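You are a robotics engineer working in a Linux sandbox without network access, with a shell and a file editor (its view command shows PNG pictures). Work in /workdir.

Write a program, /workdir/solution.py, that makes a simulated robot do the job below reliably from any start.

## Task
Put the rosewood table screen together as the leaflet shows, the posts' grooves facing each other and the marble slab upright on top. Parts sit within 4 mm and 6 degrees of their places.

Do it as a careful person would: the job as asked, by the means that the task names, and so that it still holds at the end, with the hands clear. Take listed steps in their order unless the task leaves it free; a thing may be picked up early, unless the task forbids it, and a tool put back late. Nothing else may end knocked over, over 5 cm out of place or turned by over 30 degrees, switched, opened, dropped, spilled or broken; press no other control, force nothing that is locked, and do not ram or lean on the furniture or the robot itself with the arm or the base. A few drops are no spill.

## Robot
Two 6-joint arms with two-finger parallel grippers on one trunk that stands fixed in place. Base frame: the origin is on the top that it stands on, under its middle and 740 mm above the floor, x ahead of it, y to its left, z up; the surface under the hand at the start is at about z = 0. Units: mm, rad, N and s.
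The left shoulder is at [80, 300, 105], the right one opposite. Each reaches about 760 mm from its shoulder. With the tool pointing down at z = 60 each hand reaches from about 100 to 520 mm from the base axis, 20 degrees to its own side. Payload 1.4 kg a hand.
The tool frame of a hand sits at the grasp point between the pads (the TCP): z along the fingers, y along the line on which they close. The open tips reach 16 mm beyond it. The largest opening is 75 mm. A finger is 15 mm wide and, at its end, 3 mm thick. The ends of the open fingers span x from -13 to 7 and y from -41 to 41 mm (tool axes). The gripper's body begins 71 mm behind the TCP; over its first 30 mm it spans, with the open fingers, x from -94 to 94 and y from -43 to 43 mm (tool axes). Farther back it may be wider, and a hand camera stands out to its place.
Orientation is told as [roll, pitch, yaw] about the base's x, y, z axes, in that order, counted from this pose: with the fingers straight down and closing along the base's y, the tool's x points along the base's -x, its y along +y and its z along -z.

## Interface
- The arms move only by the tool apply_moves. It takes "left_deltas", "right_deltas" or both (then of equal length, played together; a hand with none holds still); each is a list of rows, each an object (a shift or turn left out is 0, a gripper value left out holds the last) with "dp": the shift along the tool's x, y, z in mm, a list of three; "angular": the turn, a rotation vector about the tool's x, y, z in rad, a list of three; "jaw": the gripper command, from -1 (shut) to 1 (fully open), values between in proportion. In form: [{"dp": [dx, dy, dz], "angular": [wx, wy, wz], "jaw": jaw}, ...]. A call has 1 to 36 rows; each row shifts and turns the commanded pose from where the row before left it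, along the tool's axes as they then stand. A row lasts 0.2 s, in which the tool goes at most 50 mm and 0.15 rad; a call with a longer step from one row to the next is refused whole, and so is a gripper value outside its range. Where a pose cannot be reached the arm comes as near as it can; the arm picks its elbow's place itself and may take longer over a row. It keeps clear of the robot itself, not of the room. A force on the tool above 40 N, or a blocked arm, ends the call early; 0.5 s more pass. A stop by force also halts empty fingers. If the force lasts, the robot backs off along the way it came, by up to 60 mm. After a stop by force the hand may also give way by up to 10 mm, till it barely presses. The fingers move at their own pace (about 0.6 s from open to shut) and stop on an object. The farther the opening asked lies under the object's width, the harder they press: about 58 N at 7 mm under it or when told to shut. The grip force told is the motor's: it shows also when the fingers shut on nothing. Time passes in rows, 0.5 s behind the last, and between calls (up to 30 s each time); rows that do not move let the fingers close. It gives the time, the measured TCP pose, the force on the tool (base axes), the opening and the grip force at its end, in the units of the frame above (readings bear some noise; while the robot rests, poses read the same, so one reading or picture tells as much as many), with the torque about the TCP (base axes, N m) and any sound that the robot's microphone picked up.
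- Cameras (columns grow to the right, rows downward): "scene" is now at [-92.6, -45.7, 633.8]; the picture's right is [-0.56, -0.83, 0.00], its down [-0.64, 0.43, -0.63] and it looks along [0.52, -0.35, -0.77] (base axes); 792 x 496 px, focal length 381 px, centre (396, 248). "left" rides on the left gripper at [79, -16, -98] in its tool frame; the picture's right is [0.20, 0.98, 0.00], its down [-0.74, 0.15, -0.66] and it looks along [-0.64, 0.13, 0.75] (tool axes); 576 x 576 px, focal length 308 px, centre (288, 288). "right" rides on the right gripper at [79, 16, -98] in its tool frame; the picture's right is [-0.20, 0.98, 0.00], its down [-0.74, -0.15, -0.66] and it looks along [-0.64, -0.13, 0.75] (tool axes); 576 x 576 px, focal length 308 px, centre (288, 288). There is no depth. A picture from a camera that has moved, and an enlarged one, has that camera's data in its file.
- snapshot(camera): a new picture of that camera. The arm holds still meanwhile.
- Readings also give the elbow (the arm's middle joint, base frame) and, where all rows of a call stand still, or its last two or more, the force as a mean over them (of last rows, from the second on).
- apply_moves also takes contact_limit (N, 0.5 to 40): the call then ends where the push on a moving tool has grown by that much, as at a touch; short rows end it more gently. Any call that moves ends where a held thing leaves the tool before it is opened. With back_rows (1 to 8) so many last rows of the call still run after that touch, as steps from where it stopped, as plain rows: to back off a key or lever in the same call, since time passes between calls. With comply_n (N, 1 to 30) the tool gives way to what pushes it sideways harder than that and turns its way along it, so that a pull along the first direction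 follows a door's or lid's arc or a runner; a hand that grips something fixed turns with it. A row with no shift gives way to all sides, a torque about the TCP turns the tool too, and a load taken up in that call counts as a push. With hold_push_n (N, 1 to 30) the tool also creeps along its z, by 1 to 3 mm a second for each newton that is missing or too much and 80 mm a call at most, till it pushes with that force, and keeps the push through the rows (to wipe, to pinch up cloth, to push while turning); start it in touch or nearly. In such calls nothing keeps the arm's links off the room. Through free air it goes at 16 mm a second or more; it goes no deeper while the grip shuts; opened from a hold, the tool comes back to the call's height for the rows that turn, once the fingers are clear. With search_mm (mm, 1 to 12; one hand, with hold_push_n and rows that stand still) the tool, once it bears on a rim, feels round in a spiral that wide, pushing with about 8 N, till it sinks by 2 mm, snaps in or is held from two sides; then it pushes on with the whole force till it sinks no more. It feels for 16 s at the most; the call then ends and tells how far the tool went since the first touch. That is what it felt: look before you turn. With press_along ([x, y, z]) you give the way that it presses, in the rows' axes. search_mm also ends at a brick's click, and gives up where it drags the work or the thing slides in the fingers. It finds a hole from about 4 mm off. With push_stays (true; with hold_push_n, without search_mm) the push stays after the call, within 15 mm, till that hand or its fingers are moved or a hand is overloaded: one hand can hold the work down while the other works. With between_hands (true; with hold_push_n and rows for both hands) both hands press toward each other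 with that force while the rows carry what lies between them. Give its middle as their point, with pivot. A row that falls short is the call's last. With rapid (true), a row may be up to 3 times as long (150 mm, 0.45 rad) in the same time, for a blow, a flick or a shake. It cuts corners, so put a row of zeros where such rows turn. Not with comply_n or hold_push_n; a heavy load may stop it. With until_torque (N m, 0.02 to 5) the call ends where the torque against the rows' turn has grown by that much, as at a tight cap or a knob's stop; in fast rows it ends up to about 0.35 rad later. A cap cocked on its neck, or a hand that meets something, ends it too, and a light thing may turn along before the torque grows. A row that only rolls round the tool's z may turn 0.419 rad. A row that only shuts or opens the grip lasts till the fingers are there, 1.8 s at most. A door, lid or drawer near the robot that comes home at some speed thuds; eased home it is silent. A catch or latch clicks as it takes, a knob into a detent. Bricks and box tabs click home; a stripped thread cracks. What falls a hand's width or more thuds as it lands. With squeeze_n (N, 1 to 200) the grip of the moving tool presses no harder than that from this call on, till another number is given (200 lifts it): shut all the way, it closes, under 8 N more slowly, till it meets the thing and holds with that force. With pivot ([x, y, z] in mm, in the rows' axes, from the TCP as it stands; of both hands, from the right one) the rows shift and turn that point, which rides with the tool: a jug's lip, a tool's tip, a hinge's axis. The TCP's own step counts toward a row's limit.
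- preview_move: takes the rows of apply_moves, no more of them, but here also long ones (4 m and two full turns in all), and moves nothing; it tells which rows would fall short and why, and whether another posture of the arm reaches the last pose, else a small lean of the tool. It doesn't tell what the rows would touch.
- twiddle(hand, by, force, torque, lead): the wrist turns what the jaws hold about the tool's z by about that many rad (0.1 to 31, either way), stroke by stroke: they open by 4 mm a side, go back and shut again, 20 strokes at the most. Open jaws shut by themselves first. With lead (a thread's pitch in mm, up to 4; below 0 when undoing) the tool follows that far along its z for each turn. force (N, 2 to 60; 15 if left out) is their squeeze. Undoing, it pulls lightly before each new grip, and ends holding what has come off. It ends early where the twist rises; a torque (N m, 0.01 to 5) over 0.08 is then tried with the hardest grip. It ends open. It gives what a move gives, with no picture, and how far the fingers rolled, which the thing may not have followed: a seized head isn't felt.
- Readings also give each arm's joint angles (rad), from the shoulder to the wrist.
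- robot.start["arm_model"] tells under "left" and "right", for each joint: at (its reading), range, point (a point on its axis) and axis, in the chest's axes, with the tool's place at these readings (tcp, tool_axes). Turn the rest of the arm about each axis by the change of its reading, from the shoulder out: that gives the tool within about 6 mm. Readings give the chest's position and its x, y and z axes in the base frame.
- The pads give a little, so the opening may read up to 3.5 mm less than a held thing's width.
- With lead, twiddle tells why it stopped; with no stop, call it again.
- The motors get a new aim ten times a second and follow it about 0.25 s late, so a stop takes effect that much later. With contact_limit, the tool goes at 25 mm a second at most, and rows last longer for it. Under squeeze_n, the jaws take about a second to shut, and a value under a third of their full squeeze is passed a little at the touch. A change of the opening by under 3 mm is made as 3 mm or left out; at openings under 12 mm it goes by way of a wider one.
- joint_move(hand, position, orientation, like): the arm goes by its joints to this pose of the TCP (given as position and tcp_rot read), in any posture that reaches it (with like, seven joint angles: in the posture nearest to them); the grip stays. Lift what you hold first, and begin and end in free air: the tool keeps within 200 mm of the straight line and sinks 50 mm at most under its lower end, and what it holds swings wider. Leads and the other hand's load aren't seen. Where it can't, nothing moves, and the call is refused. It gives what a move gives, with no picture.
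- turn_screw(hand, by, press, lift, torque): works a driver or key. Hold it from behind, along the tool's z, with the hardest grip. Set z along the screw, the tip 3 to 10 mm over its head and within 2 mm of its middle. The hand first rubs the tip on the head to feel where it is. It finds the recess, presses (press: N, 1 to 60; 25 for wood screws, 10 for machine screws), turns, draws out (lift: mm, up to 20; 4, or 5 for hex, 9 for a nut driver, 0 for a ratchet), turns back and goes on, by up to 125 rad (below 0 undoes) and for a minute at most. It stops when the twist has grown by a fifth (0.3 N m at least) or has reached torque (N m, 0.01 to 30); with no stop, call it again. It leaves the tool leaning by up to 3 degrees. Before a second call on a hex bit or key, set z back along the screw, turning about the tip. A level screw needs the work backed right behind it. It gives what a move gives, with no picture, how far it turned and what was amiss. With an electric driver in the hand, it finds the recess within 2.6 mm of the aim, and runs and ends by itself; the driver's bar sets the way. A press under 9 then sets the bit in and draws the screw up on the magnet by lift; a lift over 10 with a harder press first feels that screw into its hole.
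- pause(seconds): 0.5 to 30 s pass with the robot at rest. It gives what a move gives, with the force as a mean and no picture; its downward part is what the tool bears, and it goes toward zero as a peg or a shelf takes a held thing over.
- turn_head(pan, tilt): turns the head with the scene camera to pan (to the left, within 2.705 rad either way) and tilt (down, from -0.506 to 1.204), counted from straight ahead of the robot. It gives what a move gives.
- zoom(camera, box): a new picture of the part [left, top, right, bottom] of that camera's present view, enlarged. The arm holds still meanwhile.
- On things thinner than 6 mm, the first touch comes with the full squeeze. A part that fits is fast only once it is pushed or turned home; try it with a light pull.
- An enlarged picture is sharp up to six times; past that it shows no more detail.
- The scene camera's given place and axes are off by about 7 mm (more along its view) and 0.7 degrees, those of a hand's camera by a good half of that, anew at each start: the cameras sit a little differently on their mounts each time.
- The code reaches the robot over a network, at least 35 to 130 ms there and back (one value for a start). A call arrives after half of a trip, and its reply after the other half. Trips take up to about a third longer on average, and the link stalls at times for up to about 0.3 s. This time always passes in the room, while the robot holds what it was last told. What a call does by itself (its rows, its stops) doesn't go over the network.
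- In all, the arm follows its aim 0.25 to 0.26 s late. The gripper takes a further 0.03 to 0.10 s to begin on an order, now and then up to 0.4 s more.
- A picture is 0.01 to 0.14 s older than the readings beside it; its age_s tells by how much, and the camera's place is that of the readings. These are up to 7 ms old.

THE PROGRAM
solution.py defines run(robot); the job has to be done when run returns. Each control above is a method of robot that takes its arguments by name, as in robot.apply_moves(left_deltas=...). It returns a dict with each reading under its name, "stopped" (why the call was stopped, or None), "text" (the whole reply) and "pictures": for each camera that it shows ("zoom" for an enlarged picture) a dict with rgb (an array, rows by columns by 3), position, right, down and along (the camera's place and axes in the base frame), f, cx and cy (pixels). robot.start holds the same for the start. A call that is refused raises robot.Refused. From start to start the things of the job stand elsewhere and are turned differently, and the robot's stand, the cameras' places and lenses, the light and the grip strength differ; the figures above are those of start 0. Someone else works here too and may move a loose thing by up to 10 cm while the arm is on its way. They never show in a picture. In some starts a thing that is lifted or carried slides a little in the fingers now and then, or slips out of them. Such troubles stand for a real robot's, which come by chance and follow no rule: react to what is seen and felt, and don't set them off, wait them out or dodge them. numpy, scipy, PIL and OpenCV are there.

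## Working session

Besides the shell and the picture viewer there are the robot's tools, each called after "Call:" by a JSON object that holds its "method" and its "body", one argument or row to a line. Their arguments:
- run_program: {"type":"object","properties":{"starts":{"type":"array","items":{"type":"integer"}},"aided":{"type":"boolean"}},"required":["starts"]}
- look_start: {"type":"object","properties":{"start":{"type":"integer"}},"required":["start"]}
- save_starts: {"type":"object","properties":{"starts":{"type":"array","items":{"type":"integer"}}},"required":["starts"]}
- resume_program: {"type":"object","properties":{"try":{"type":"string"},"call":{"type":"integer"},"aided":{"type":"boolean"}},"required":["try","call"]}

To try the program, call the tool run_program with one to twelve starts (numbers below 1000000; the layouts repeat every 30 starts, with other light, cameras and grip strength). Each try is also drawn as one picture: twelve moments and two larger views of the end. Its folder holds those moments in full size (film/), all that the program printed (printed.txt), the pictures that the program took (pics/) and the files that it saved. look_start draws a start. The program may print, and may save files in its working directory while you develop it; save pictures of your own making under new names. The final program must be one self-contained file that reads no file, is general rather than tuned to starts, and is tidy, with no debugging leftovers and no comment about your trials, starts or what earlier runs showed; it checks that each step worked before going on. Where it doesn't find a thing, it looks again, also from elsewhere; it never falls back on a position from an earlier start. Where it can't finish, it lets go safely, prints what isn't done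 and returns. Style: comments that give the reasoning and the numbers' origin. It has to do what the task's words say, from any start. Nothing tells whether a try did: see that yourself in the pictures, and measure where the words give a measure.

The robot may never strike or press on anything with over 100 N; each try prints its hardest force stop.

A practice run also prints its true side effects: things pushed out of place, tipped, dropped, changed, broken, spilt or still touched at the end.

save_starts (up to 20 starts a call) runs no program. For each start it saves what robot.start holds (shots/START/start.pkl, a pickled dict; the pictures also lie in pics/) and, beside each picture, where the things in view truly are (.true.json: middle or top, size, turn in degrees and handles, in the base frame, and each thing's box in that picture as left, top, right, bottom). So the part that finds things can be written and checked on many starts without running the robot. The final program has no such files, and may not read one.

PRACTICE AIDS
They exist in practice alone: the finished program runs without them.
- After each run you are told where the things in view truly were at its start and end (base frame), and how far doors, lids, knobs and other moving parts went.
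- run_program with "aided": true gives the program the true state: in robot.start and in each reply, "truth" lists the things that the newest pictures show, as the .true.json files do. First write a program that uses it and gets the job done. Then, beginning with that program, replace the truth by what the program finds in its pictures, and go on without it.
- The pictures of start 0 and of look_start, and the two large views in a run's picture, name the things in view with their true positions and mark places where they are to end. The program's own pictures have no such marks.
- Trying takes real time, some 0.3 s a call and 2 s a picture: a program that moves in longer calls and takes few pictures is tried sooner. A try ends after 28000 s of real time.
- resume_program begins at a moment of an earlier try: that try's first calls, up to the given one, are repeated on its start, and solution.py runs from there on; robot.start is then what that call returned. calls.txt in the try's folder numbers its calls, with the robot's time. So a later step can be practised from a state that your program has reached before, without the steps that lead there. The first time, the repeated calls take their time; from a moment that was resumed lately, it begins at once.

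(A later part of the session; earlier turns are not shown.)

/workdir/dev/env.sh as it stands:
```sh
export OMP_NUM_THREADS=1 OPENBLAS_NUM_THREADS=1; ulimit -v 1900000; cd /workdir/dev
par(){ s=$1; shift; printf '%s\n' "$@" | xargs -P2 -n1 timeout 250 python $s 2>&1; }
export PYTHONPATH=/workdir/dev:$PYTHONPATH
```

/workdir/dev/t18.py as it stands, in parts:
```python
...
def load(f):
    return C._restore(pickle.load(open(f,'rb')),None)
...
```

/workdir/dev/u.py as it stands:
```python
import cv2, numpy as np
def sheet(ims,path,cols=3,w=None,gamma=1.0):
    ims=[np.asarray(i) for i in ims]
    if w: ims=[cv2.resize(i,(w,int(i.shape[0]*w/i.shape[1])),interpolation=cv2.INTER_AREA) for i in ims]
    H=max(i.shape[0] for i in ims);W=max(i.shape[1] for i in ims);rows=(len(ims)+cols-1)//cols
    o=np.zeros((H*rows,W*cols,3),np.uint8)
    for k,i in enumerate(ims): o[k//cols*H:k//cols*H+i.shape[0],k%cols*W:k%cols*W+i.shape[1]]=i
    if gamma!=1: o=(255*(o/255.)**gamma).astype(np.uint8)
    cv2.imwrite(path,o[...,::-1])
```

View /tmp/a.png

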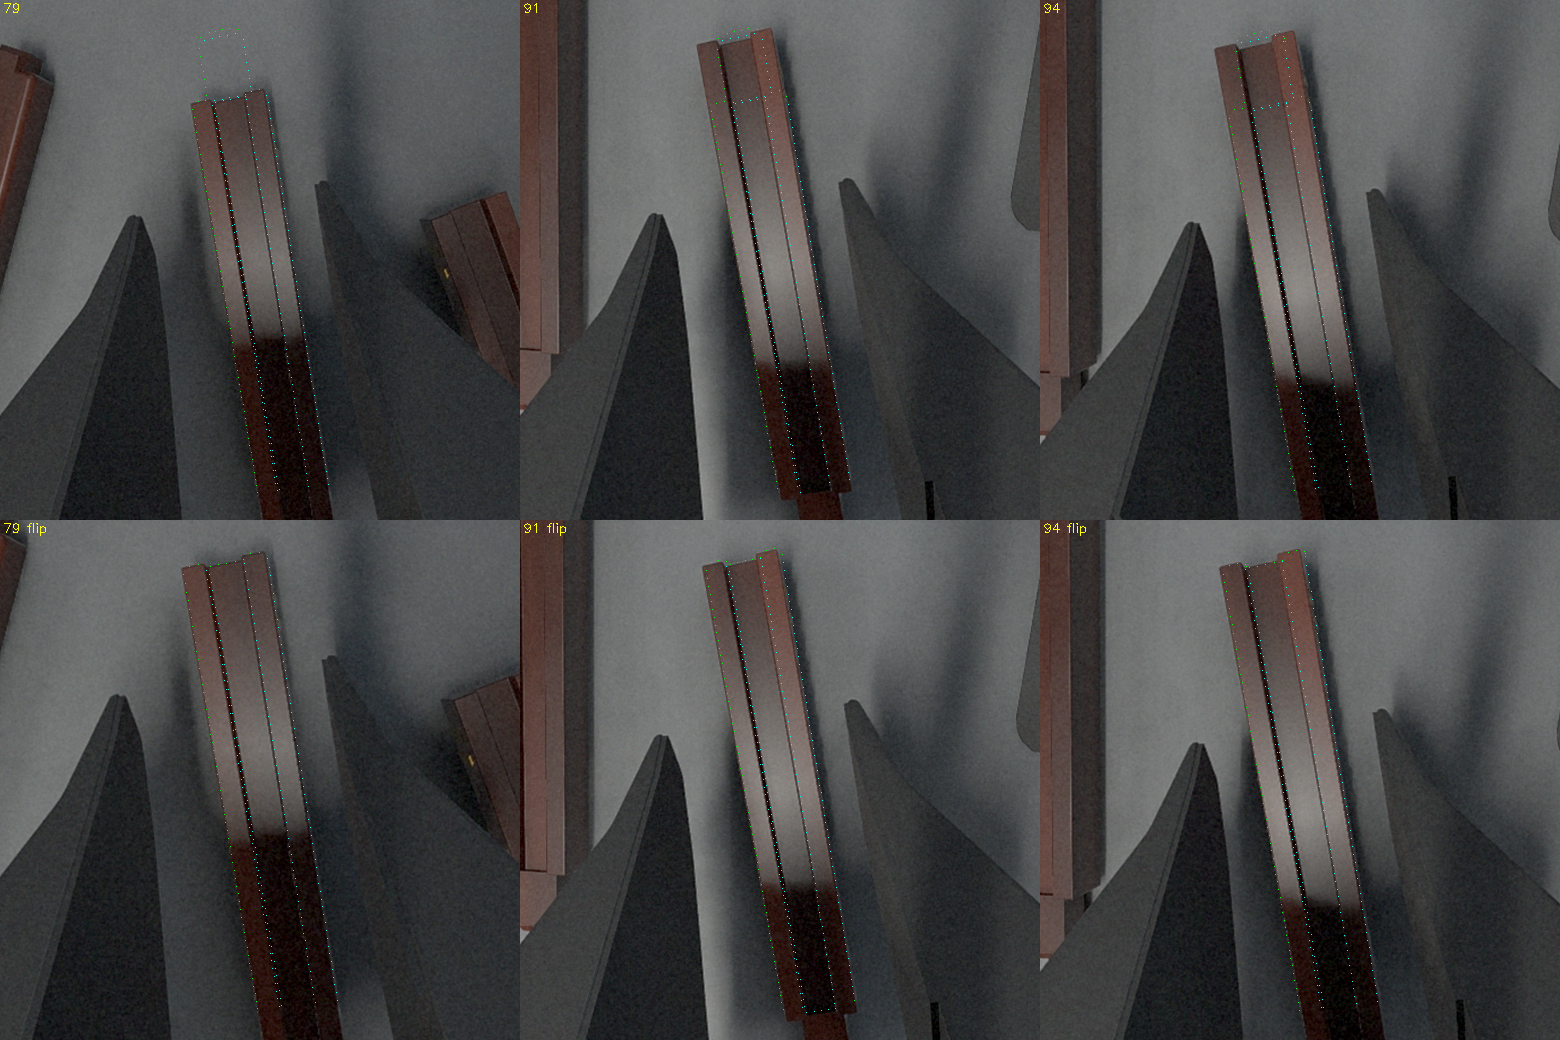

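Call:
{"method": "run_program", "body": {
  "starts": [230,231,232,233,234,235,236,237,238,239]
}}

```text
start 230: the program ran to its end; ended at 930 s after 548 calls; force stops 0; side effects: none; picture: runs/081_start230/film.png
truly, at the start (base frame, mm): screen stand middle [357.0, -204.0, 14.0], turned 91.0 degrees; grooved post middle [162.0, -416.0, 9.0], turned 76.0 degrees; grooved post middle [250.0, -424.0, 9.0], turned 67.0 degrees; carved bracket middle [310.0, 91.0, 46.0], turned 169.0 degrees; carved bracket middle [302.0, 52.0, 46.0], turned 169.0 degrees; carved bracket middle [295.0, 12.0, 46.0], turned 169.0 degrees; carved bracket middle [287.0, -27.0, 46.0], turned 169.0 degrees; carved panel middle [345.0, 23.0, 25.0], turned -101.0 degrees; cross rail middle [414.0, -426.0, 8.0], turned -99.0 degrees; marble slab middle [391.0, 14.0, 89.0], turned -101.0 degrees; small block middle [378.0, 275.0, 11.0], turned 10.0 degrees; large cap block middle [413.0, 360.0, 18.0], turned -82.0 degrees; small block middle [388.0, 210.0, 11.0], turned -76.0 degrees; small block middle [306.0, 307.0, 11.0], turned -87.0 degrees; small block middle [306.0, 239.0, 11.0], turned -99.0 degrees; small block middle [306.0, 375.0, 11.0], turned -6.0 degrees
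truly, at the end (base frame, mm): screen stand middle [321.0, -199.0, 14.0], turned 165.0 degrees; grooved post middle [245.0, -179.0, 82.0], turned -15.0 degrees; grooved post middle [397.0, -220.0, 82.0], turned 165.0 degrees; carved bracket middle [404.0, -192.0, 53.0], turned 75.0 degrees; carved bracket middle [253.0, -151.0, 53.0], turned 74.0 degrees; carved bracket middle [238.0, -207.0, 53.0], turned -105.0 degrees; carved panel middle [321.0, -199.0, 47.0], turned 165.0 degrees; cross rail middle [320.0, -199.0, 74.0], turned -15.0 degrees; marble slab middle [322.0, -200.0, 164.0], turned 165.0 degrees; small block middle [306.0, 375.0, 11.0], turned -6.0 degrees; small block middle [238.0, 375.0, 11.0], turned -83.0 degrees; small block middle [306.0, 307.0, 11.0], turned -87.0 degrees; small block middle [238.0, 307.0, 11.0], turned 5.0 degrees; column plinth middle [328.0, 500.0, 69.0], turned -90.0 degrees; large cap block middle [413.0, 360.0, 18.0], turned -82.0 degrees; small block middle [306.0, 239.0, 11.0], turned -99.0 degrees
The screen is put together.

start 231: the program ran to its end; ended at 1053 s after 643 calls; force stops 0; side effects: none; picture: runs/081_start231/film.png
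truly, at the start (base frame, mm): screen stand middle [215.0, -174.0, 14.0], turned -116.0 degrees; grooved post middle [148.0, -417.0, 9.0], turned 81.0 degrees; grooved post middle [213.0, -396.0, 9.0], turned 86.0 degrees; carved bracket middle [255.0, 139.0, 46.0], turned 148.0 degrees; carved bracket middle [234.0, 105.0, 46.0], turned 148.0 degrees; carved bracket middle [212.0, 71.0, 46.0], turned 148.0 degrees; carved bracket middle [191.0, 38.0, 46.0], turned 148.0 degrees; carved panel middle [264.0, 63.0, 25.0], turned -122.0 degrees; cross rail middle [388.0, -161.0, 8.0], turned 84.0 degrees; marble slab middle [302.0, 38.0, 89.0], turned -122.0 degrees; small block middle [338.0, 260.0, 11.0], turned -76.0 degrees; small block middle [328.0, 325.0, 11.0], turned 10.0 degrees; leaflet middle [539.0, -264.0, 133.0], turned -84.0 degrees; large cap block middle [363.0, 410.0, 18.0], turned -82.0 degrees; small block middle [256.0, 289.0, 11.0], turned -99.0 degrees; small block middle [256.0, 357.0, 11.0], turned -87.0 degrees
truly, at the end (base frame, mm): screen stand middle [302.0, -175.0, 14.0], turned 179.0 degrees; grooved post middle [224.0, -173.0, 82.0], turned -1.0 degrees; grooved post middle [380.0, -176.0, 82.0], turned 178.0 degrees; carved bracket middle [223.0, -202.0, 53.0], turned -91.0 degrees; carved bracket middle [224.0, -144.0, 53.0], turned 89.0 degrees; carved bracket middle [380.0, -147.0, 53.0], turned 89.0 degrees; carved panel middle [302.0, -174.0, 47.0], turned 179.0 degrees; cross rail middle [301.0, -174.0, 74.0], turned -1.0 degrees; marble slab middle [301.0, -174.0, 164.0], turned 179.0 degrees; small block middle [256.0, 357.0, 11.0], turned -87.0 degrees; small block middle [256.0, 425.0, 11.0], turned -6.0 degrees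; small block middle [328.0, 325.0, 11.0], turned 10.0 degrees; large cap block middle [363.0, 410.0, 18.0], turned -82.0 degrees; small block middle [256.0, 289.0, 11.0], turned -99.0 degrees; small block middle [188.0, 357.0, 11.0], turned 5.0 degrees; small block middle [188.0, 425.0, 11.0], turned -83.0 degrees
The screen is put together.

start 232: the program ran to its end; ended at 1041 s after 660 calls; force stops 0; side effects: none; picture: runs/081_start232/film.png
truly, at the start (base frame, mm): screen stand middle [273.0, -291.0, 14.0], turned 169.0 degrees; grooved post middle [197.0, -535.0, 9.0], turned 91.0 degrees; grooved post middle [347.0, -566.0, 9.0], turned 104.0 degrees; carved bracket middle [204.0, -13.0, 46.0], turned 180.0 degrees; carved bracket middle [204.0, -53.0, 46.0], turned 180.0 degrees; carved bracket middle [203.0, -93.0, 46.0], turned 180.0 degrees; carved bracket middle [203.0, -133.0, 46.0], turned 180.0 degrees; carved panel middle [252.0, -73.0, 25.0], turned -90.0 degrees; cross rail middle [11.0, -490.0, 8.0], turned 98.0 degrees; marble slab middle [298.0, -73.0, 89.0], turned -90.0 degrees; large cap block middle [413.0, 260.0, 18.0], turned -82.0 degrees; small block middle [306.0, 275.0, 11.0], turned -6.0 degrees; column plinth middle [328.0, 400.0, 69.0], turned -90.0 degrees; small block middle [378.0, 175.0, 11.0], turned 10.0 degrees; small block middle [306.0, 207.0, 11.0], turned -87.0 degrees; small block middle [238.0, 275.0, 11.0], turned -83.0 degrees
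truly, at the end (base frame, mm): screen stand middle [325.0, -355.0, 14.0], turned 138.0 degrees; grooved post middle [383.0, -407.0, 82.0], turned 138.0 degrees; grooved post middle [267.0, -302.0, 82.0], turned -42.0 degrees; carved bracket middle [287.0, -281.0, 53.0], turned 48.0 degrees; carved bracket middle [402.0, -386.0, 53.0], turned 48.0 degrees; carved bracket middle [363.0, -429.0, 53.0], turned -132.0 degrees; carved bracket middle [248.0, -324.0, 53.0], turned -132.0 degrees; cross rail middle [325.0, -354.0, 74.0], turned -42.0 degrees; marble slab middle [325.0, -354.0, 164.0], turned 138.0 degrees; column plinth middle [328.0, 400.0, 69.0], turned -90.0 degrees; small block middle [306.0, 275.0, 11.0], turned -6.0 degrees; small block middle [238.0, 275.0, 11.0], turned -83.0 degrees; large cap block middle [413.0, 260.0, 18.0], turned -82.0 degrees; small block middle [306.0, 207.0, 11.0], turned -87.0 degrees; small block middle [238.0, 207.0, 11.0], turned 5.0 degrees; small block middle [378.0, 175.0, 11.0], turned 10.0 degrees
Trouble: the rail is not where it was.
Trouble: the right arm is held back.
Trouble: the right arm is held back.
The rail does not go home.
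The screen is put together.

start 233: the program ran to its end; ended at 1037 s after 661 calls; force stops 0; side effects: none; picture: runs/081_start233/film.png
truly, at the start (base frame, mm): screen stand middle [286.0, -218.0, 14.0], turned 25.0 degrees; grooved post middle [160.0, -456.0, 9.0], turned 105.0 degrees; carved bracket middle [339.0, 86.0, 46.0], turned 151.0 degrees; carved bracket middle [320.0, 51.0, 46.0], turned 151.0 degrees; carved bracket middle [300.0, 16.0, 46.0], turned 151.0 degrees; carved bracket middle [281.0, -19.0, 46.0], turned 151.0 degrees; carved panel middle [352.0, 11.0, 25.0], turned -119.0 degrees; cross rail middle [455.0, -483.0, 8.0], turned -50.0 degrees; marble slab middle [392.0, -12.0, 89.0], turned -119.0 degrees; small block middle [378.0, 275.0, 11.0], turned 10.0 degrees; large cap block middle [413.0, 360.0, 18.0], turned -82.0 degrees; small block middle [388.0, 210.0, 11.0], turned -76.0 degrees; small block middle [306.0, 307.0, 11.0], turned -87.0 degrees; small block middle [306.0, 239.0, 11.0], turned -99.0 degrees; small block middle [306.0, 375.0, 11.0], turned -6.0 degrees; small block middle [238.0, 307.0, 11.0], turned 5.0 degrees
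truly, at the end (base frame, mm): screen stand middle [324.0, -202.0, 14.0], turned -14.0 degrees; grooved post middle [247.0, -183.0, 82.0], turned -14.0 degrees; grooved post middle [399.0, -220.0, 82.0], turned 166.0 degrees; carved bracket middle [406.0, -192.0, 53.0], turned 76.0 degrees; carved bracket middle [255.0, -155.0, 53.0], turned 76.0 degrees; carved bracket middle [241.0, -211.0, 53.0], turned -104.0 degrees; carved bracket middle [392.0, -249.0, 53.0], turned -104.0 degrees; carved panel middle [323.0, -201.0, 47.0], turned 166.0 degrees; cross rail middle [323.0, -201.0, 74.0], turned -14.0 degrees; marble slab middle [323.0, -201.0, 164.0], turned 166.0 degrees; small block middle [306.0, 375.0, 11.0], turned -6.0 degrees; small block middle [306.0, 307.0, 11.0], turned -87.0 degrees; small block middle [238.0, 307.0, 11.0], turned 5.0 degrees; large cap block middle [413.0, 360.0, 18.0], turned -82.0 degrees; small block middle [306.0, 239.0, 11.0], turned -99.0 degrees; small block middle [378.0, 275.0, 11.0], turned 10.0 degrees
Trouble: the bracket4 is not where it was.
Trouble: the hand does not get to the bracket4.
The screen is put together.

start 234: the program ran to its end; ended at 994 s after 607 calls; force stops 0; side effects: none; picture: runs/081_start234/film.png
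truly, at the start (base frame, mm): screen stand middle [243.0, -223.0, 14.0], turned -96.0 degrees; grooved post middle [140.0, -411.0, 9.0], turned 103.0 degrees; grooved post middle [258.0, -441.0, 9.0], turned 104.0 degrees; carved bracket middle [247.0, 62.0, 46.0], turned -162.0 degrees; carved bracket middle [260.0, 24.0, 46.0], turned -162.0 degrees; carved bracket middle [272.0, -14.0, 46.0], turned -162.0 degrees; carved bracket middle [284.0, -52.0, 46.0], turned -162.0 degrees; carved panel middle [312.0, 19.0, 25.0], turned -72.0 degrees; cross rail middle [379.0, -343.0, 8.0], turned 91.0 degrees; marble slab middle [355.0, 34.0, 89.0], turned -72.0 degrees; small block middle [378.0, 275.0, 11.0], turned 10.0 degrees; large cap block middle [413.0, 360.0, 18.0], turned -82.0 degrees; small block middle [388.0, 210.0, 11.0], turned -76.0 degrees; small block middle [306.0, 307.0, 11.0], turned -87.0 degrees; small block middle [306.0, 239.0, 11.0], turned -99.0 degrees; small block middle [306.0, 375.0, 11.0], turned -6.0 degrees
truly, at the end (base frame, mm): screen stand middle [277.0, -157.0, 14.0], turned 178.0 degrees; grooved post middle [199.0, -154.0, 82.0], turned -2.0 degrees; grooved post middle [356.0, -159.0, 82.0], turned 178.0 degrees; carved bracket middle [200.0, -125.0, 53.0], turned 88.0 degrees; carved bracket middle [199.0, -184.0, 53.0], turned -92.0 degrees; carved bracket middle [356.0, -130.0, 53.0], turned 88.0 degrees; carved panel middle [277.0, -156.0, 47.0], turned 178.0 degrees; cross rail middle [278.0, -156.0, 74.0], turned 178.0 degrees; marble slab middle [278.0, -156.0, 164.0], turned 179.0 degrees; small block middle [306.0, 375.0, 11.0], turned -6.0 degrees; small block middle [238.0, 375.0, 11.0], turned -83.0 degrees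; small block middle [306.0, 307.0, 11.0], turned -87.0 degrees; small block middle [238.0, 307.0, 11.0], turned 5.0 degrees; column plinth middle [328.0, 500.0, 69.0], turned -90.0 degrees; large cap block middle [413.0, 360.0, 18.0], turned -82.0 degrees; small block middle [306.0, 239.0, 11.0], turned -99.0 degrees
The screen is put together.

start 235: the program ran to its end; ended at 979 s after 578 calls; force stops 0; side effects: none; picture: runs/081_start235/film.png
truly, at the start (base frame, mm): screen stand middle [185.0, -125.0, 14.0], turned 8.0 degrees; grooved post middle [293.0, -397.0, 9.0], turned 103.0 degrees; grooved post middle [214.0, -405.0, 9.0], turned 87.0 degrees; carved bracket middle [205.0, 150.0, 46.0], turned -165.0 degrees; carved bracket middle [215.0, 111.0, 46.0], turned -165.0 degrees; carved bracket middle [226.0, 73.0, 46.0], turned -165.0 degrees; carved bracket middle [236.0, 34.0, 46.0], turned -165.0 degrees; carved panel middle [267.0, 104.0, 25.0], turned -75.0 degrees; cross rail middle [262.0, -261.0, 8.0], turned 4.0 degrees; marble slab middle [312.0, 116.0, 89.0], turned -75.0 degrees; small block middle [338.0, 260.0, 11.0], turned -76.0 degrees; small block middle [328.0, 325.0, 11.0], turned 10.0 degrees; large cap block middle [363.0, 410.0, 18.0], turned -82.0 degrees; leaflet middle [472.0, -251.0, 133.0], turned -96.0 degrees; small block middle [256.0, 289.0, 11.0], turned -99.0 degrees; small block middle [256.0, 357.0, 11.0], turned -87.0 degrees
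truly, at the end (base frame, mm): screen stand middle [263.0, -167.0, 14.0], turned 0.0 degrees; grooved post middle [341.0, -167.0, 82.0], turned 180.0 degrees; grooved post middle [183.0, -166.0, 82.0], turned 0.0 degrees; carved bracket middle [341.0, -138.0, 53.0], turned 90.0 degrees; carved bracket middle [184.0, -196.0, 53.0], turned -90.0 degrees; carved bracket middle [185.0, -137.0, 53.0], turned 90.0 degrees; carved panel middle [263.0, -167.0, 47.0], turned 180.0 degrees; cross rail middle [263.0, -167.0, 74.0], turned 0.0 degrees; marble slab middle [261.0, -166.0, 164.0], turned -180.0 degrees; small block middle [256.0, 357.0, 11.0], turned -87.0 degrees; small block middle [256.0, 425.0, 11.0], turned -6.0 degrees; small block middle [328.0, 325.0, 11.0], turned 10.0 degrees; large cap block middle [363.0, 410.0, 18.0], turned -82.0 degrees; small block middle [256.0, 289.0, 11.0], turned -99.0 degrees; small block middle [188.0, 357.0, 11.0], turned 5.0 degrees; small block middle [188.0, 425.0, 11.0], turned -83.0 degrees
Trouble: the hand does not get to the rail.
The screen is put together.

start 236: the program ran to its end; ended at 1176 s after 740 calls; force stops 0; side effects: none; picture: runs/081_start236/film.png
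truly, at the start (base frame, mm): screen stand middle [186.0, -96.0, 14.0], turned -163.0 degrees; grooved post middle [161.0, -315.0, 9.0], turned 67.0 degrees; grooved post middle [301.0, -298.0, 9.0], turned 97.0 degrees; carved bracket middle [204.0, 213.0, 46.0], turned 164.0 degrees; carved bracket middle [193.0, 175.0, 46.0], turned 164.0 degrees; carved bracket middle [182.0, 136.0, 46.0], turned 164.0 degrees; carved bracket middle [171.0, 98.0, 46.0], turned 164.0 degrees; carved panel middle [233.0, 142.0, 25.0], turned -106.0 degrees; cross rail middle [353.0, -109.0, 8.0], turned -76.0 degrees; marble slab middle [278.0, 129.0, 89.0], turned -106.0 degrees; small block middle [338.0, 360.0, 11.0], turned -76.0 degrees; small block middle [328.0, 425.0, 11.0], turned 10.0 degrees; leaflet middle [538.0, -167.0, 133.0], turned -91.0 degrees; small block middle [256.0, 389.0, 11.0], turned -99.0 degrees; large cap block middle [363.0, 510.0, 18.0], turned -82.0 degrees; slotted holder middle [230.0, 143.0, 11.0], turned -106.0 degrees
truly, at the end (base frame, mm): screen stand middle [218.0, -106.0, 14.0], turned -165.0 degrees; grooved post middle [142.0, -125.0, 82.0], turned 14.0 degrees; grooved post middle [294.0, -86.0, 82.0], turned -165.0 degrees; carved bracket middle [150.0, -154.0, 53.0], turned -75.0 degrees; carved bracket middle [286.0, -58.0, 53.0], turned 105.0 degrees; carved bracket middle [135.0, -97.0, 53.0], turned 105.0 degrees; carved panel middle [218.0, -106.0, 47.0], turned -166.0 degrees; cross rail middle [218.0, -106.0, 74.0], turned -165.0 degrees; marble slab middle [219.0, -106.0, 164.0], turned -165.0 degrees; small block middle [256.0, 389.0, 11.0], turned -99.0 degrees; small block middle [338.0, 360.0, 11.0], turned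 -76.0 degrees; small block middle [328.0, 425.0, 11.0], turned 10.0 degrees; small block middle [256.0, 457.0, 11.0], turned -87.0 degrees; small block middle [188.0, 389.0, 11.0], turned -102.0 degrees; small block middle [188.0, 457.0, 11.0], turned 5.0 degrees; large cap block middle [363.0, 510.0, 18.0], turned -82.0 degrees
Trouble: the bracket2 is not where it was.
The screen is put together.

start 237: the program ran to its end; ended at 1193 s after 649 calls; force stops 0; side effects: none; picture: runs/081_start237/film.png
truly, at the start (base frame, mm): screen stand middle [281.0, 94.0, 14.0], turned -144.0 degrees; grooved post middle [77.0, 142.0, 9.0], turned 41.0 degrees; grooved post middle [86.0, -35.0, 9.0], turned 33.0 degrees; carved bracket middle [323.0, 468.0, 46.0], turned 157.0 degrees; carved bracket middle [308.0, 431.0, 46.0], turned 157.0 degrees; carved bracket middle [293.0, 394.0, 46.0], turned 157.0 degrees; carved bracket middle [277.0, 357.0, 46.0], turned 157.0 degrees; carved panel middle [345.0, 394.0, 25.0], turned -113.0 degrees; cross rail middle [167.0, -97.0, 8.0], turned -106.0 degrees; marble slab middle [388.0, 378.0, 89.0], turned -113.0 degrees; slotted holder middle [341.0, 396.0, 11.0], turned -113.0 degrees; leaflet middle [499.0, -37.0, 133.0], turned -131.0 degrees; small block middle [598.0, 544.0, 11.0], turned -40.0 degrees; small block middle [598.0, 448.0, 11.0], turned -144.0 degrees
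truly, at the end (base frame, mm): screen stand middle [220.0, 95.0, 14.0], turned -60.0 degrees; grooved post middle [180.0, 162.0, 82.0], turned -60.0 degrees; grooved post middle [259.0, 27.0, 82.0], turned 120.0 degrees; carved bracket middle [233.0, 13.0, 53.0], turned -150.0 degrees; carved bracket middle [155.0, 148.0, 53.0], turned -150.0 degrees; carved panel middle [219.0, 95.0, 47.0], turned 120.0 degrees; cross rail middle [219.0, 96.0, 74.0], turned -60.0 degrees; marble slab middle [220.0, 95.0, 164.0], turned 120.0 degrees; slotted holder middle [342.0, 395.0, 11.0], turned -112.0 degrees; leaflet middle [499.0, -37.0, 133.0], turned -131.0 degrees
The screen is put together.

start 238: the program ran to its end; ended at 1202 s after 761 calls; force stops 0; side effects: none; picture: runs/081_start238/film.png
truly, at the start (base frame, mm): screen stand middle [367.0, -204.0, 14.0], turned -67.0 degrees; grooved post middle [141.0, -373.0, 9.0], turned 85.0 degrees; grooved post middle [226.0, -451.0, 9.0], turned 68.0 degrees; carved bracket middle [170.0, 69.0, 46.0], turned -164.0 degrees; carved bracket middle [181.0, 31.0, 46.0], turned -164.0 degrees; carved bracket middle [192.0, -8.0, 46.0], turned -164.0 degrees; carved bracket middle [203.0, -46.0, 46.0], turned -164.0 degrees; carved panel middle [233.0, 25.0, 25.0], turned -74.0 degrees; cross rail middle [355.0, -430.0, 8.0], turned 94.0 degrees; marble slab middle [277.0, 37.0, 89.0], turned -74.0 degrees; small block middle [378.0, 275.0, 11.0], turned 10.0 degrees; large cap block middle [413.0, 360.0, 18.0], turned -82.0 degrees; small block middle [388.0, 210.0, 11.0], turned -76.0 degrees; small block middle [306.0, 307.0, 11.0], turned -87.0 degrees; small block middle [306.0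, 239.0, 11.0], turned -99.0 degrees; small block middle [306.0, 375.0, 11.0], turned -6.0 degrees
truly, at the end (base frame, mm): screen stand middle [301.0, -229.0, 14.0], turned -13.0 degrees; grooved post middle [225.0, -210.0, 82.0], turned -13.0 degrees; grooved post middle [377.0, -247.0, 82.0], turned 167.0 degrees; carved bracket middle [384.0, -219.0, 53.0], turned 77.0 degrees; carved bracket middle [219.0, -239.0, 53.0], turned -103.0 degrees; carved bracket middle [232.0, -183.0, 53.0], turned 76.0 degrees; carved bracket middle [370.0, -275.0, 53.0], turned -103.0 degrees; carved panel middle [301.0, -229.0, 47.0], turned 167.0 degrees; cross rail middle [301.0, -229.0, 74.0], turned 167.0 degrees; marble slab middle [302.0, -229.0, 164.0], turned 166.0 degrees; small block middle [306.0, 375.0, 11.0], turned -6.0 degrees; small block middle [306.0, 307.0, 11.0], turned -87.0 degrees; small block middle [238.0, 307.0, 11.0], turned 5.0 degrees; large cap block middle [413.0, 360.0, 18.0], turned -82.0 degrees; small block middle [306.0, 239.0, 11.0], turned -99.0 degrees; small block middle [238.0, 239.0, 11.0], turned -102.0 degrees
Trouble: not found: post2.
Trouble: not found: post2.
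Trouble: the rail is not where it was.
The screen is put together.

start 239: the program ran to its end; ended at 860 s after 539 calls; force stops 0; side effects: none; picture: runs/081_start239/film.png
truly, at the start (base frame, mm): screen stand middle [308.0, -342.0, 14.0], turned -162.0 degrees; grooved post middle [142.0, -475.0, 9.0], turned 113.0 degrees; grooved post middle [239.0, -540.0, 9.0], turned 92.0 degrees; carved bracket middle [184.0, -16.0, 46.0], turned -180.0 degrees; carved bracket middle [184.0, -56.0, 46.0], turned -180.0 degrees; carved bracket middle [184.0, -96.0, 46.0], turned -180.0 degrees; carved bracket middle [184.0, -136.0, 46.0], turned -180.0 degrees; carved panel middle [232.0, -76.0, 25.0], turned -90.0 degrees; cross rail middle [377.0, -576.0, 8.0], turned -60.0 degrees; marble slab middle [278.0, -76.0, 89.0], turned -90.0 degrees; large cap block middle [413.0, 260.0, 18.0], turned -82.0 degrees; small block middle [306.0, 275.0, 11.0], turned -6.0 degrees; column plinth middle [328.0, 400.0, 69.0], turned -90.0 degrees; small block middle [378.0, 175.0, 11.0], turned 10.0 degrees; small block middle [306.0, 207.0, 11.0], turned -87.0 degrees; leaflet middle [587.0, -289.0, 133.0], turned -93.0 degrees
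truly, at the end (base frame, mm): screen stand middle [311.0, -341.0, 14.0], turned -164.0 degrees; grooved post middle [386.0, -320.0, 82.0], turned -164.0 degrees; grooved post middle [235.0, -364.0, 82.0], turned 16.0 degrees; carved bracket middle [244.0, -391.0, 53.0], turned -74.0 degrees; carved bracket middle [228.0, -335.0, 53.0], turned 106.0 degrees; carved bracket middle [377.0, -292.0, 53.0], turned 106.0 degrees; carved panel middle [311.0, -342.0, 47.0], turned -164.0 degrees; cross rail middle [310.0, -342.0, 74.0], turned 16.0 degrees; marble slab middle [309.0, -342.0, 164.0], turned -164.0 degrees; column plinth middle [328.0, 400.0, 69.0], turned -90.0 degrees; small block middle [306.0, 275.0, 11.0], turned -6.0 degrees; small block middle [238.0, 275.0, 11.0], turned -83.0 degrees; large cap block middle [413.0, 260.0, 18.0], turned -82.0 degrees; small block middle [306.0, 207.0, 11.0], turned -87.0 degrees; small block middle [238.0, 207.0, 11.0], turned 5.0 degrees; small block middle [378.0, 175.0, 11.0], turned 10.0 degrees
The screen is put together.
```

View /tmp/a.png

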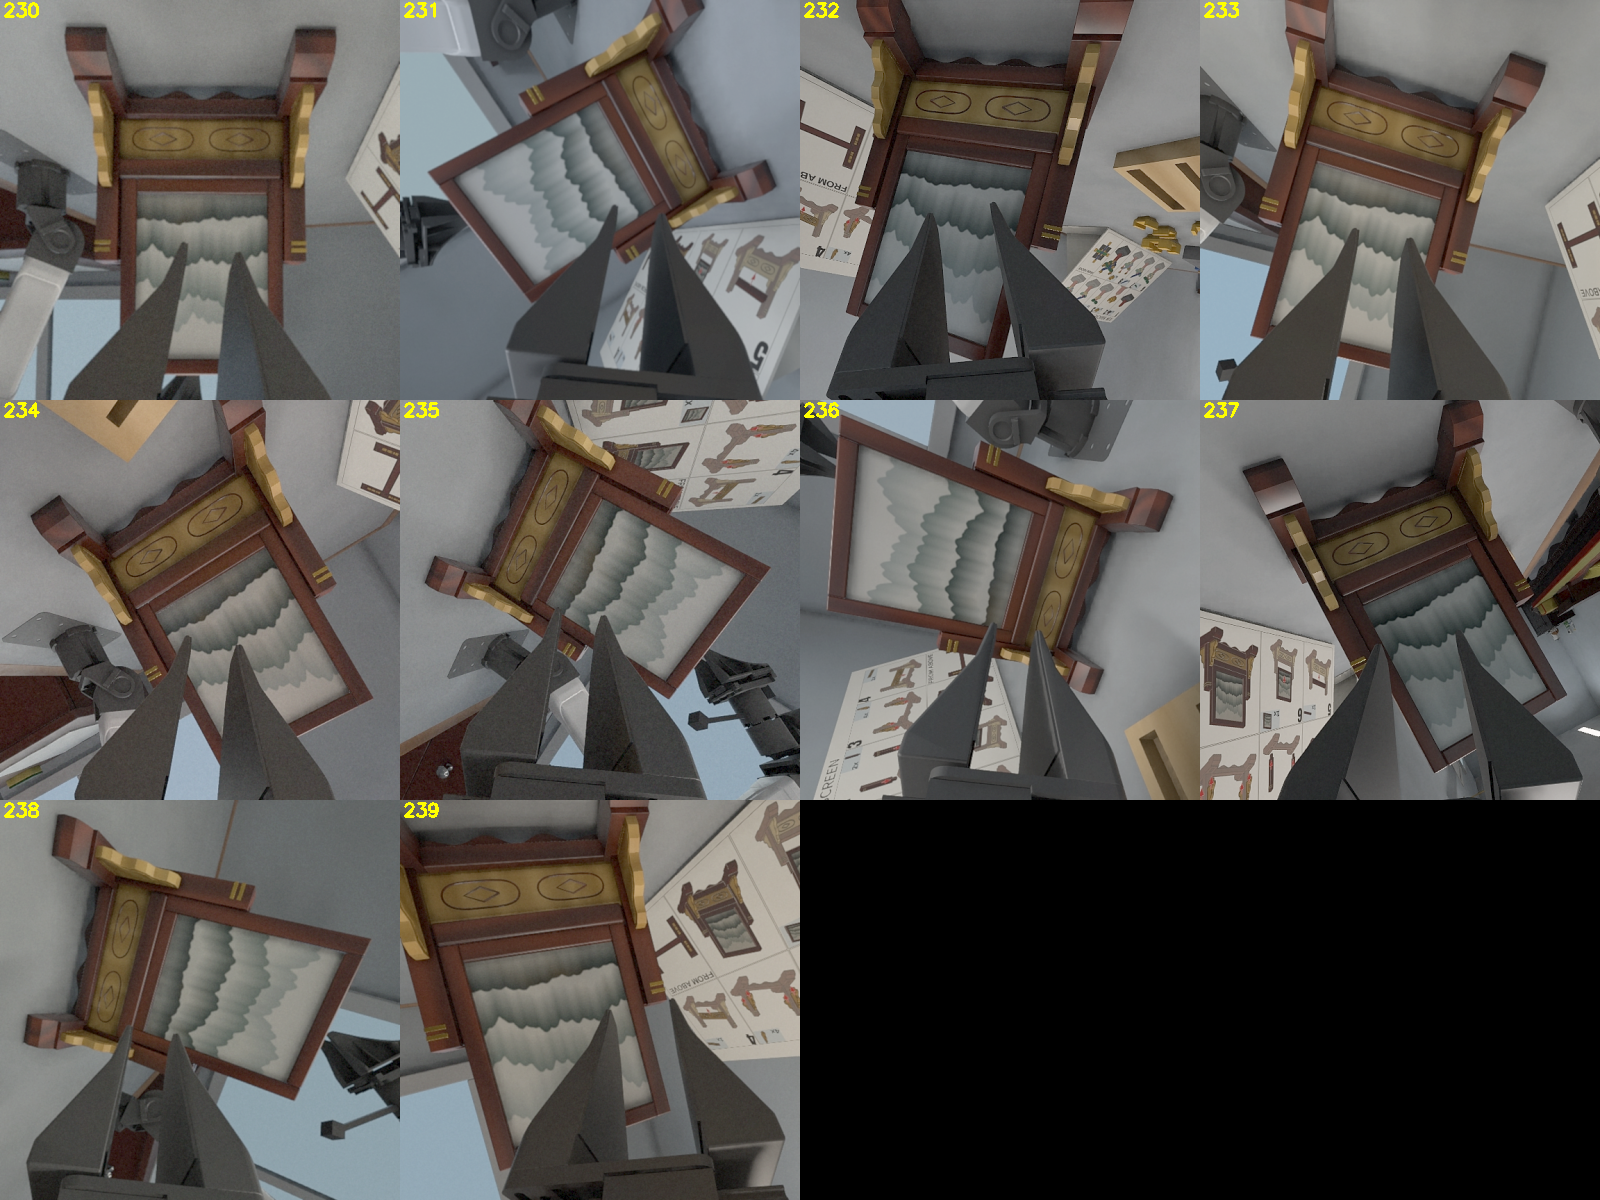

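View /tmp/b.png

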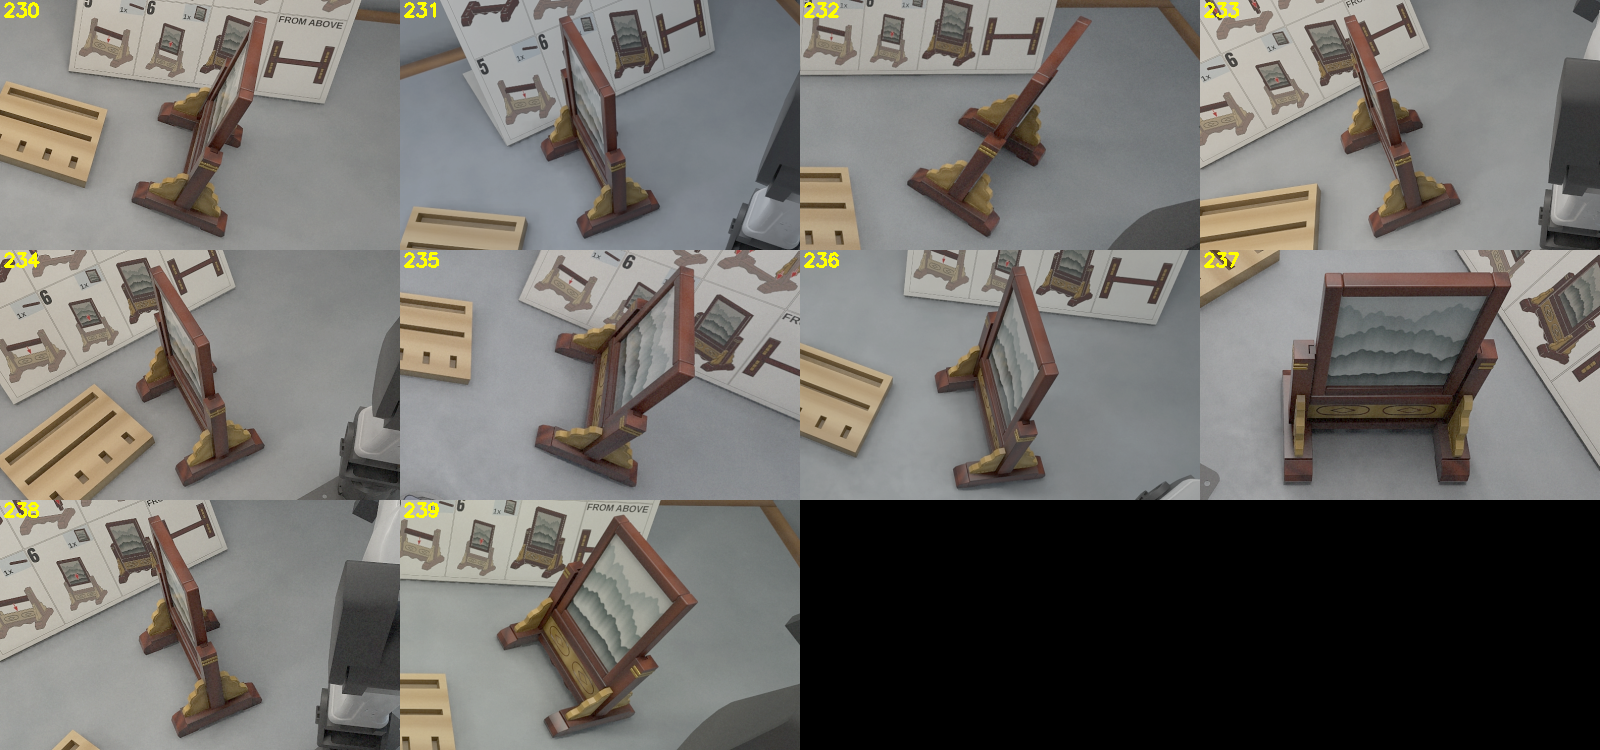

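```bash
cd /workdir/dev; . ./env.sh; python - <<'E'
import cv2,glob,json,numpy as np
from u import sheet
# hidden brackets: (stand pose) and the listed ones; show the latest picture with the camera on that bracket's side
D={230:((321,-199,165),[(404,-192),(253,-151),(238,-207)]),231:((302,-175,179),[(223,-202),(224,-144),(380,-147)]),
234:((277,-157,178),[(200,-125),(199,-184),(356,-130)]),235:((263,-167,0),[(341,-138),(184,-196),(185,-137)]),
236:((218,-106,-165),[(150,-154),(286,-58),(135,-97)]),237:((220,95,-60),[(233,13),(155,148)]),239:((311,-341,-164),[(244,-391),(228,-335),(377,-292)])}
ims=[]
for k,((x,y,a),B) in D.items():
    c,s=np.cos(np.radians(a)),np.sin(np.radians(a)); R=np.array([[c,-s],[s,c]])
    for sx in (-1,1):
      for sy in (-1,1):
        p=R@[78*sx,29*sy]+[x,y]
        if min(np.hypot(*(p-b)) for b in B)<10: continue
        P=np.r_[p,50]; out=R@[0,sy]; found=[]
        for f in sorted(glob.glob(f'/workdir/runs/081_start{k}/pics/*.json'),key=lambda f:-int(f.split('/')[-1].split('_')[0]))[:60]:
            j=json.load(open(f)); d=P-j['position']; z=d@j['along']
            if z<40: continue
            u,v=j['cx']+j['f']*(d@j['right'])/z,j['cy']+j['f']*(d@j['down'])/z
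            if 40<u<2*j['cx']-40 and 40<v<(2*j['cy']-40) and -d[:2]@out>-15 and not (j['cx']==j['cy'] and z>600):
                im=cv2.imread(f[:-5]+'.png')[...,::-1]; h=int(70*j['f']/z)
                im=cv2.resize(cv2.getRectSubPix(np.ascontiguousarray(im),(2*h,2*h),(u,v)),(260,260)); cv2.putText(im,f"{k} {f.split('/')[-1][:3]}",(3,16),0,0.6,(255,255,0),2); found.append(im)
        ims+=[found[min(i,len(found)-1)] for i in (0,len(found)//2,len(found)-1)] if found else [np.zeros((260,260,3),np.uint8)]*3
sheet(ims,'/tmp/a.png',cols=6,gamma=0.6)
ims=[cv2.resize(cv2.imread(f'/workdir/runs/081_start{k}/film.png')[:600,:,::-1],(960,450),interpolation=cv2.INTER_AREA) for k in (232,233,236,238)]
sheet(ims,'/tmp/b.png',cols=2,gamma=0.7)
E
grep -il "thud\|left the tool" ../runs/081_*/calls.txt ../runs/081_*/printed.txt
```

```text
(no output)
```

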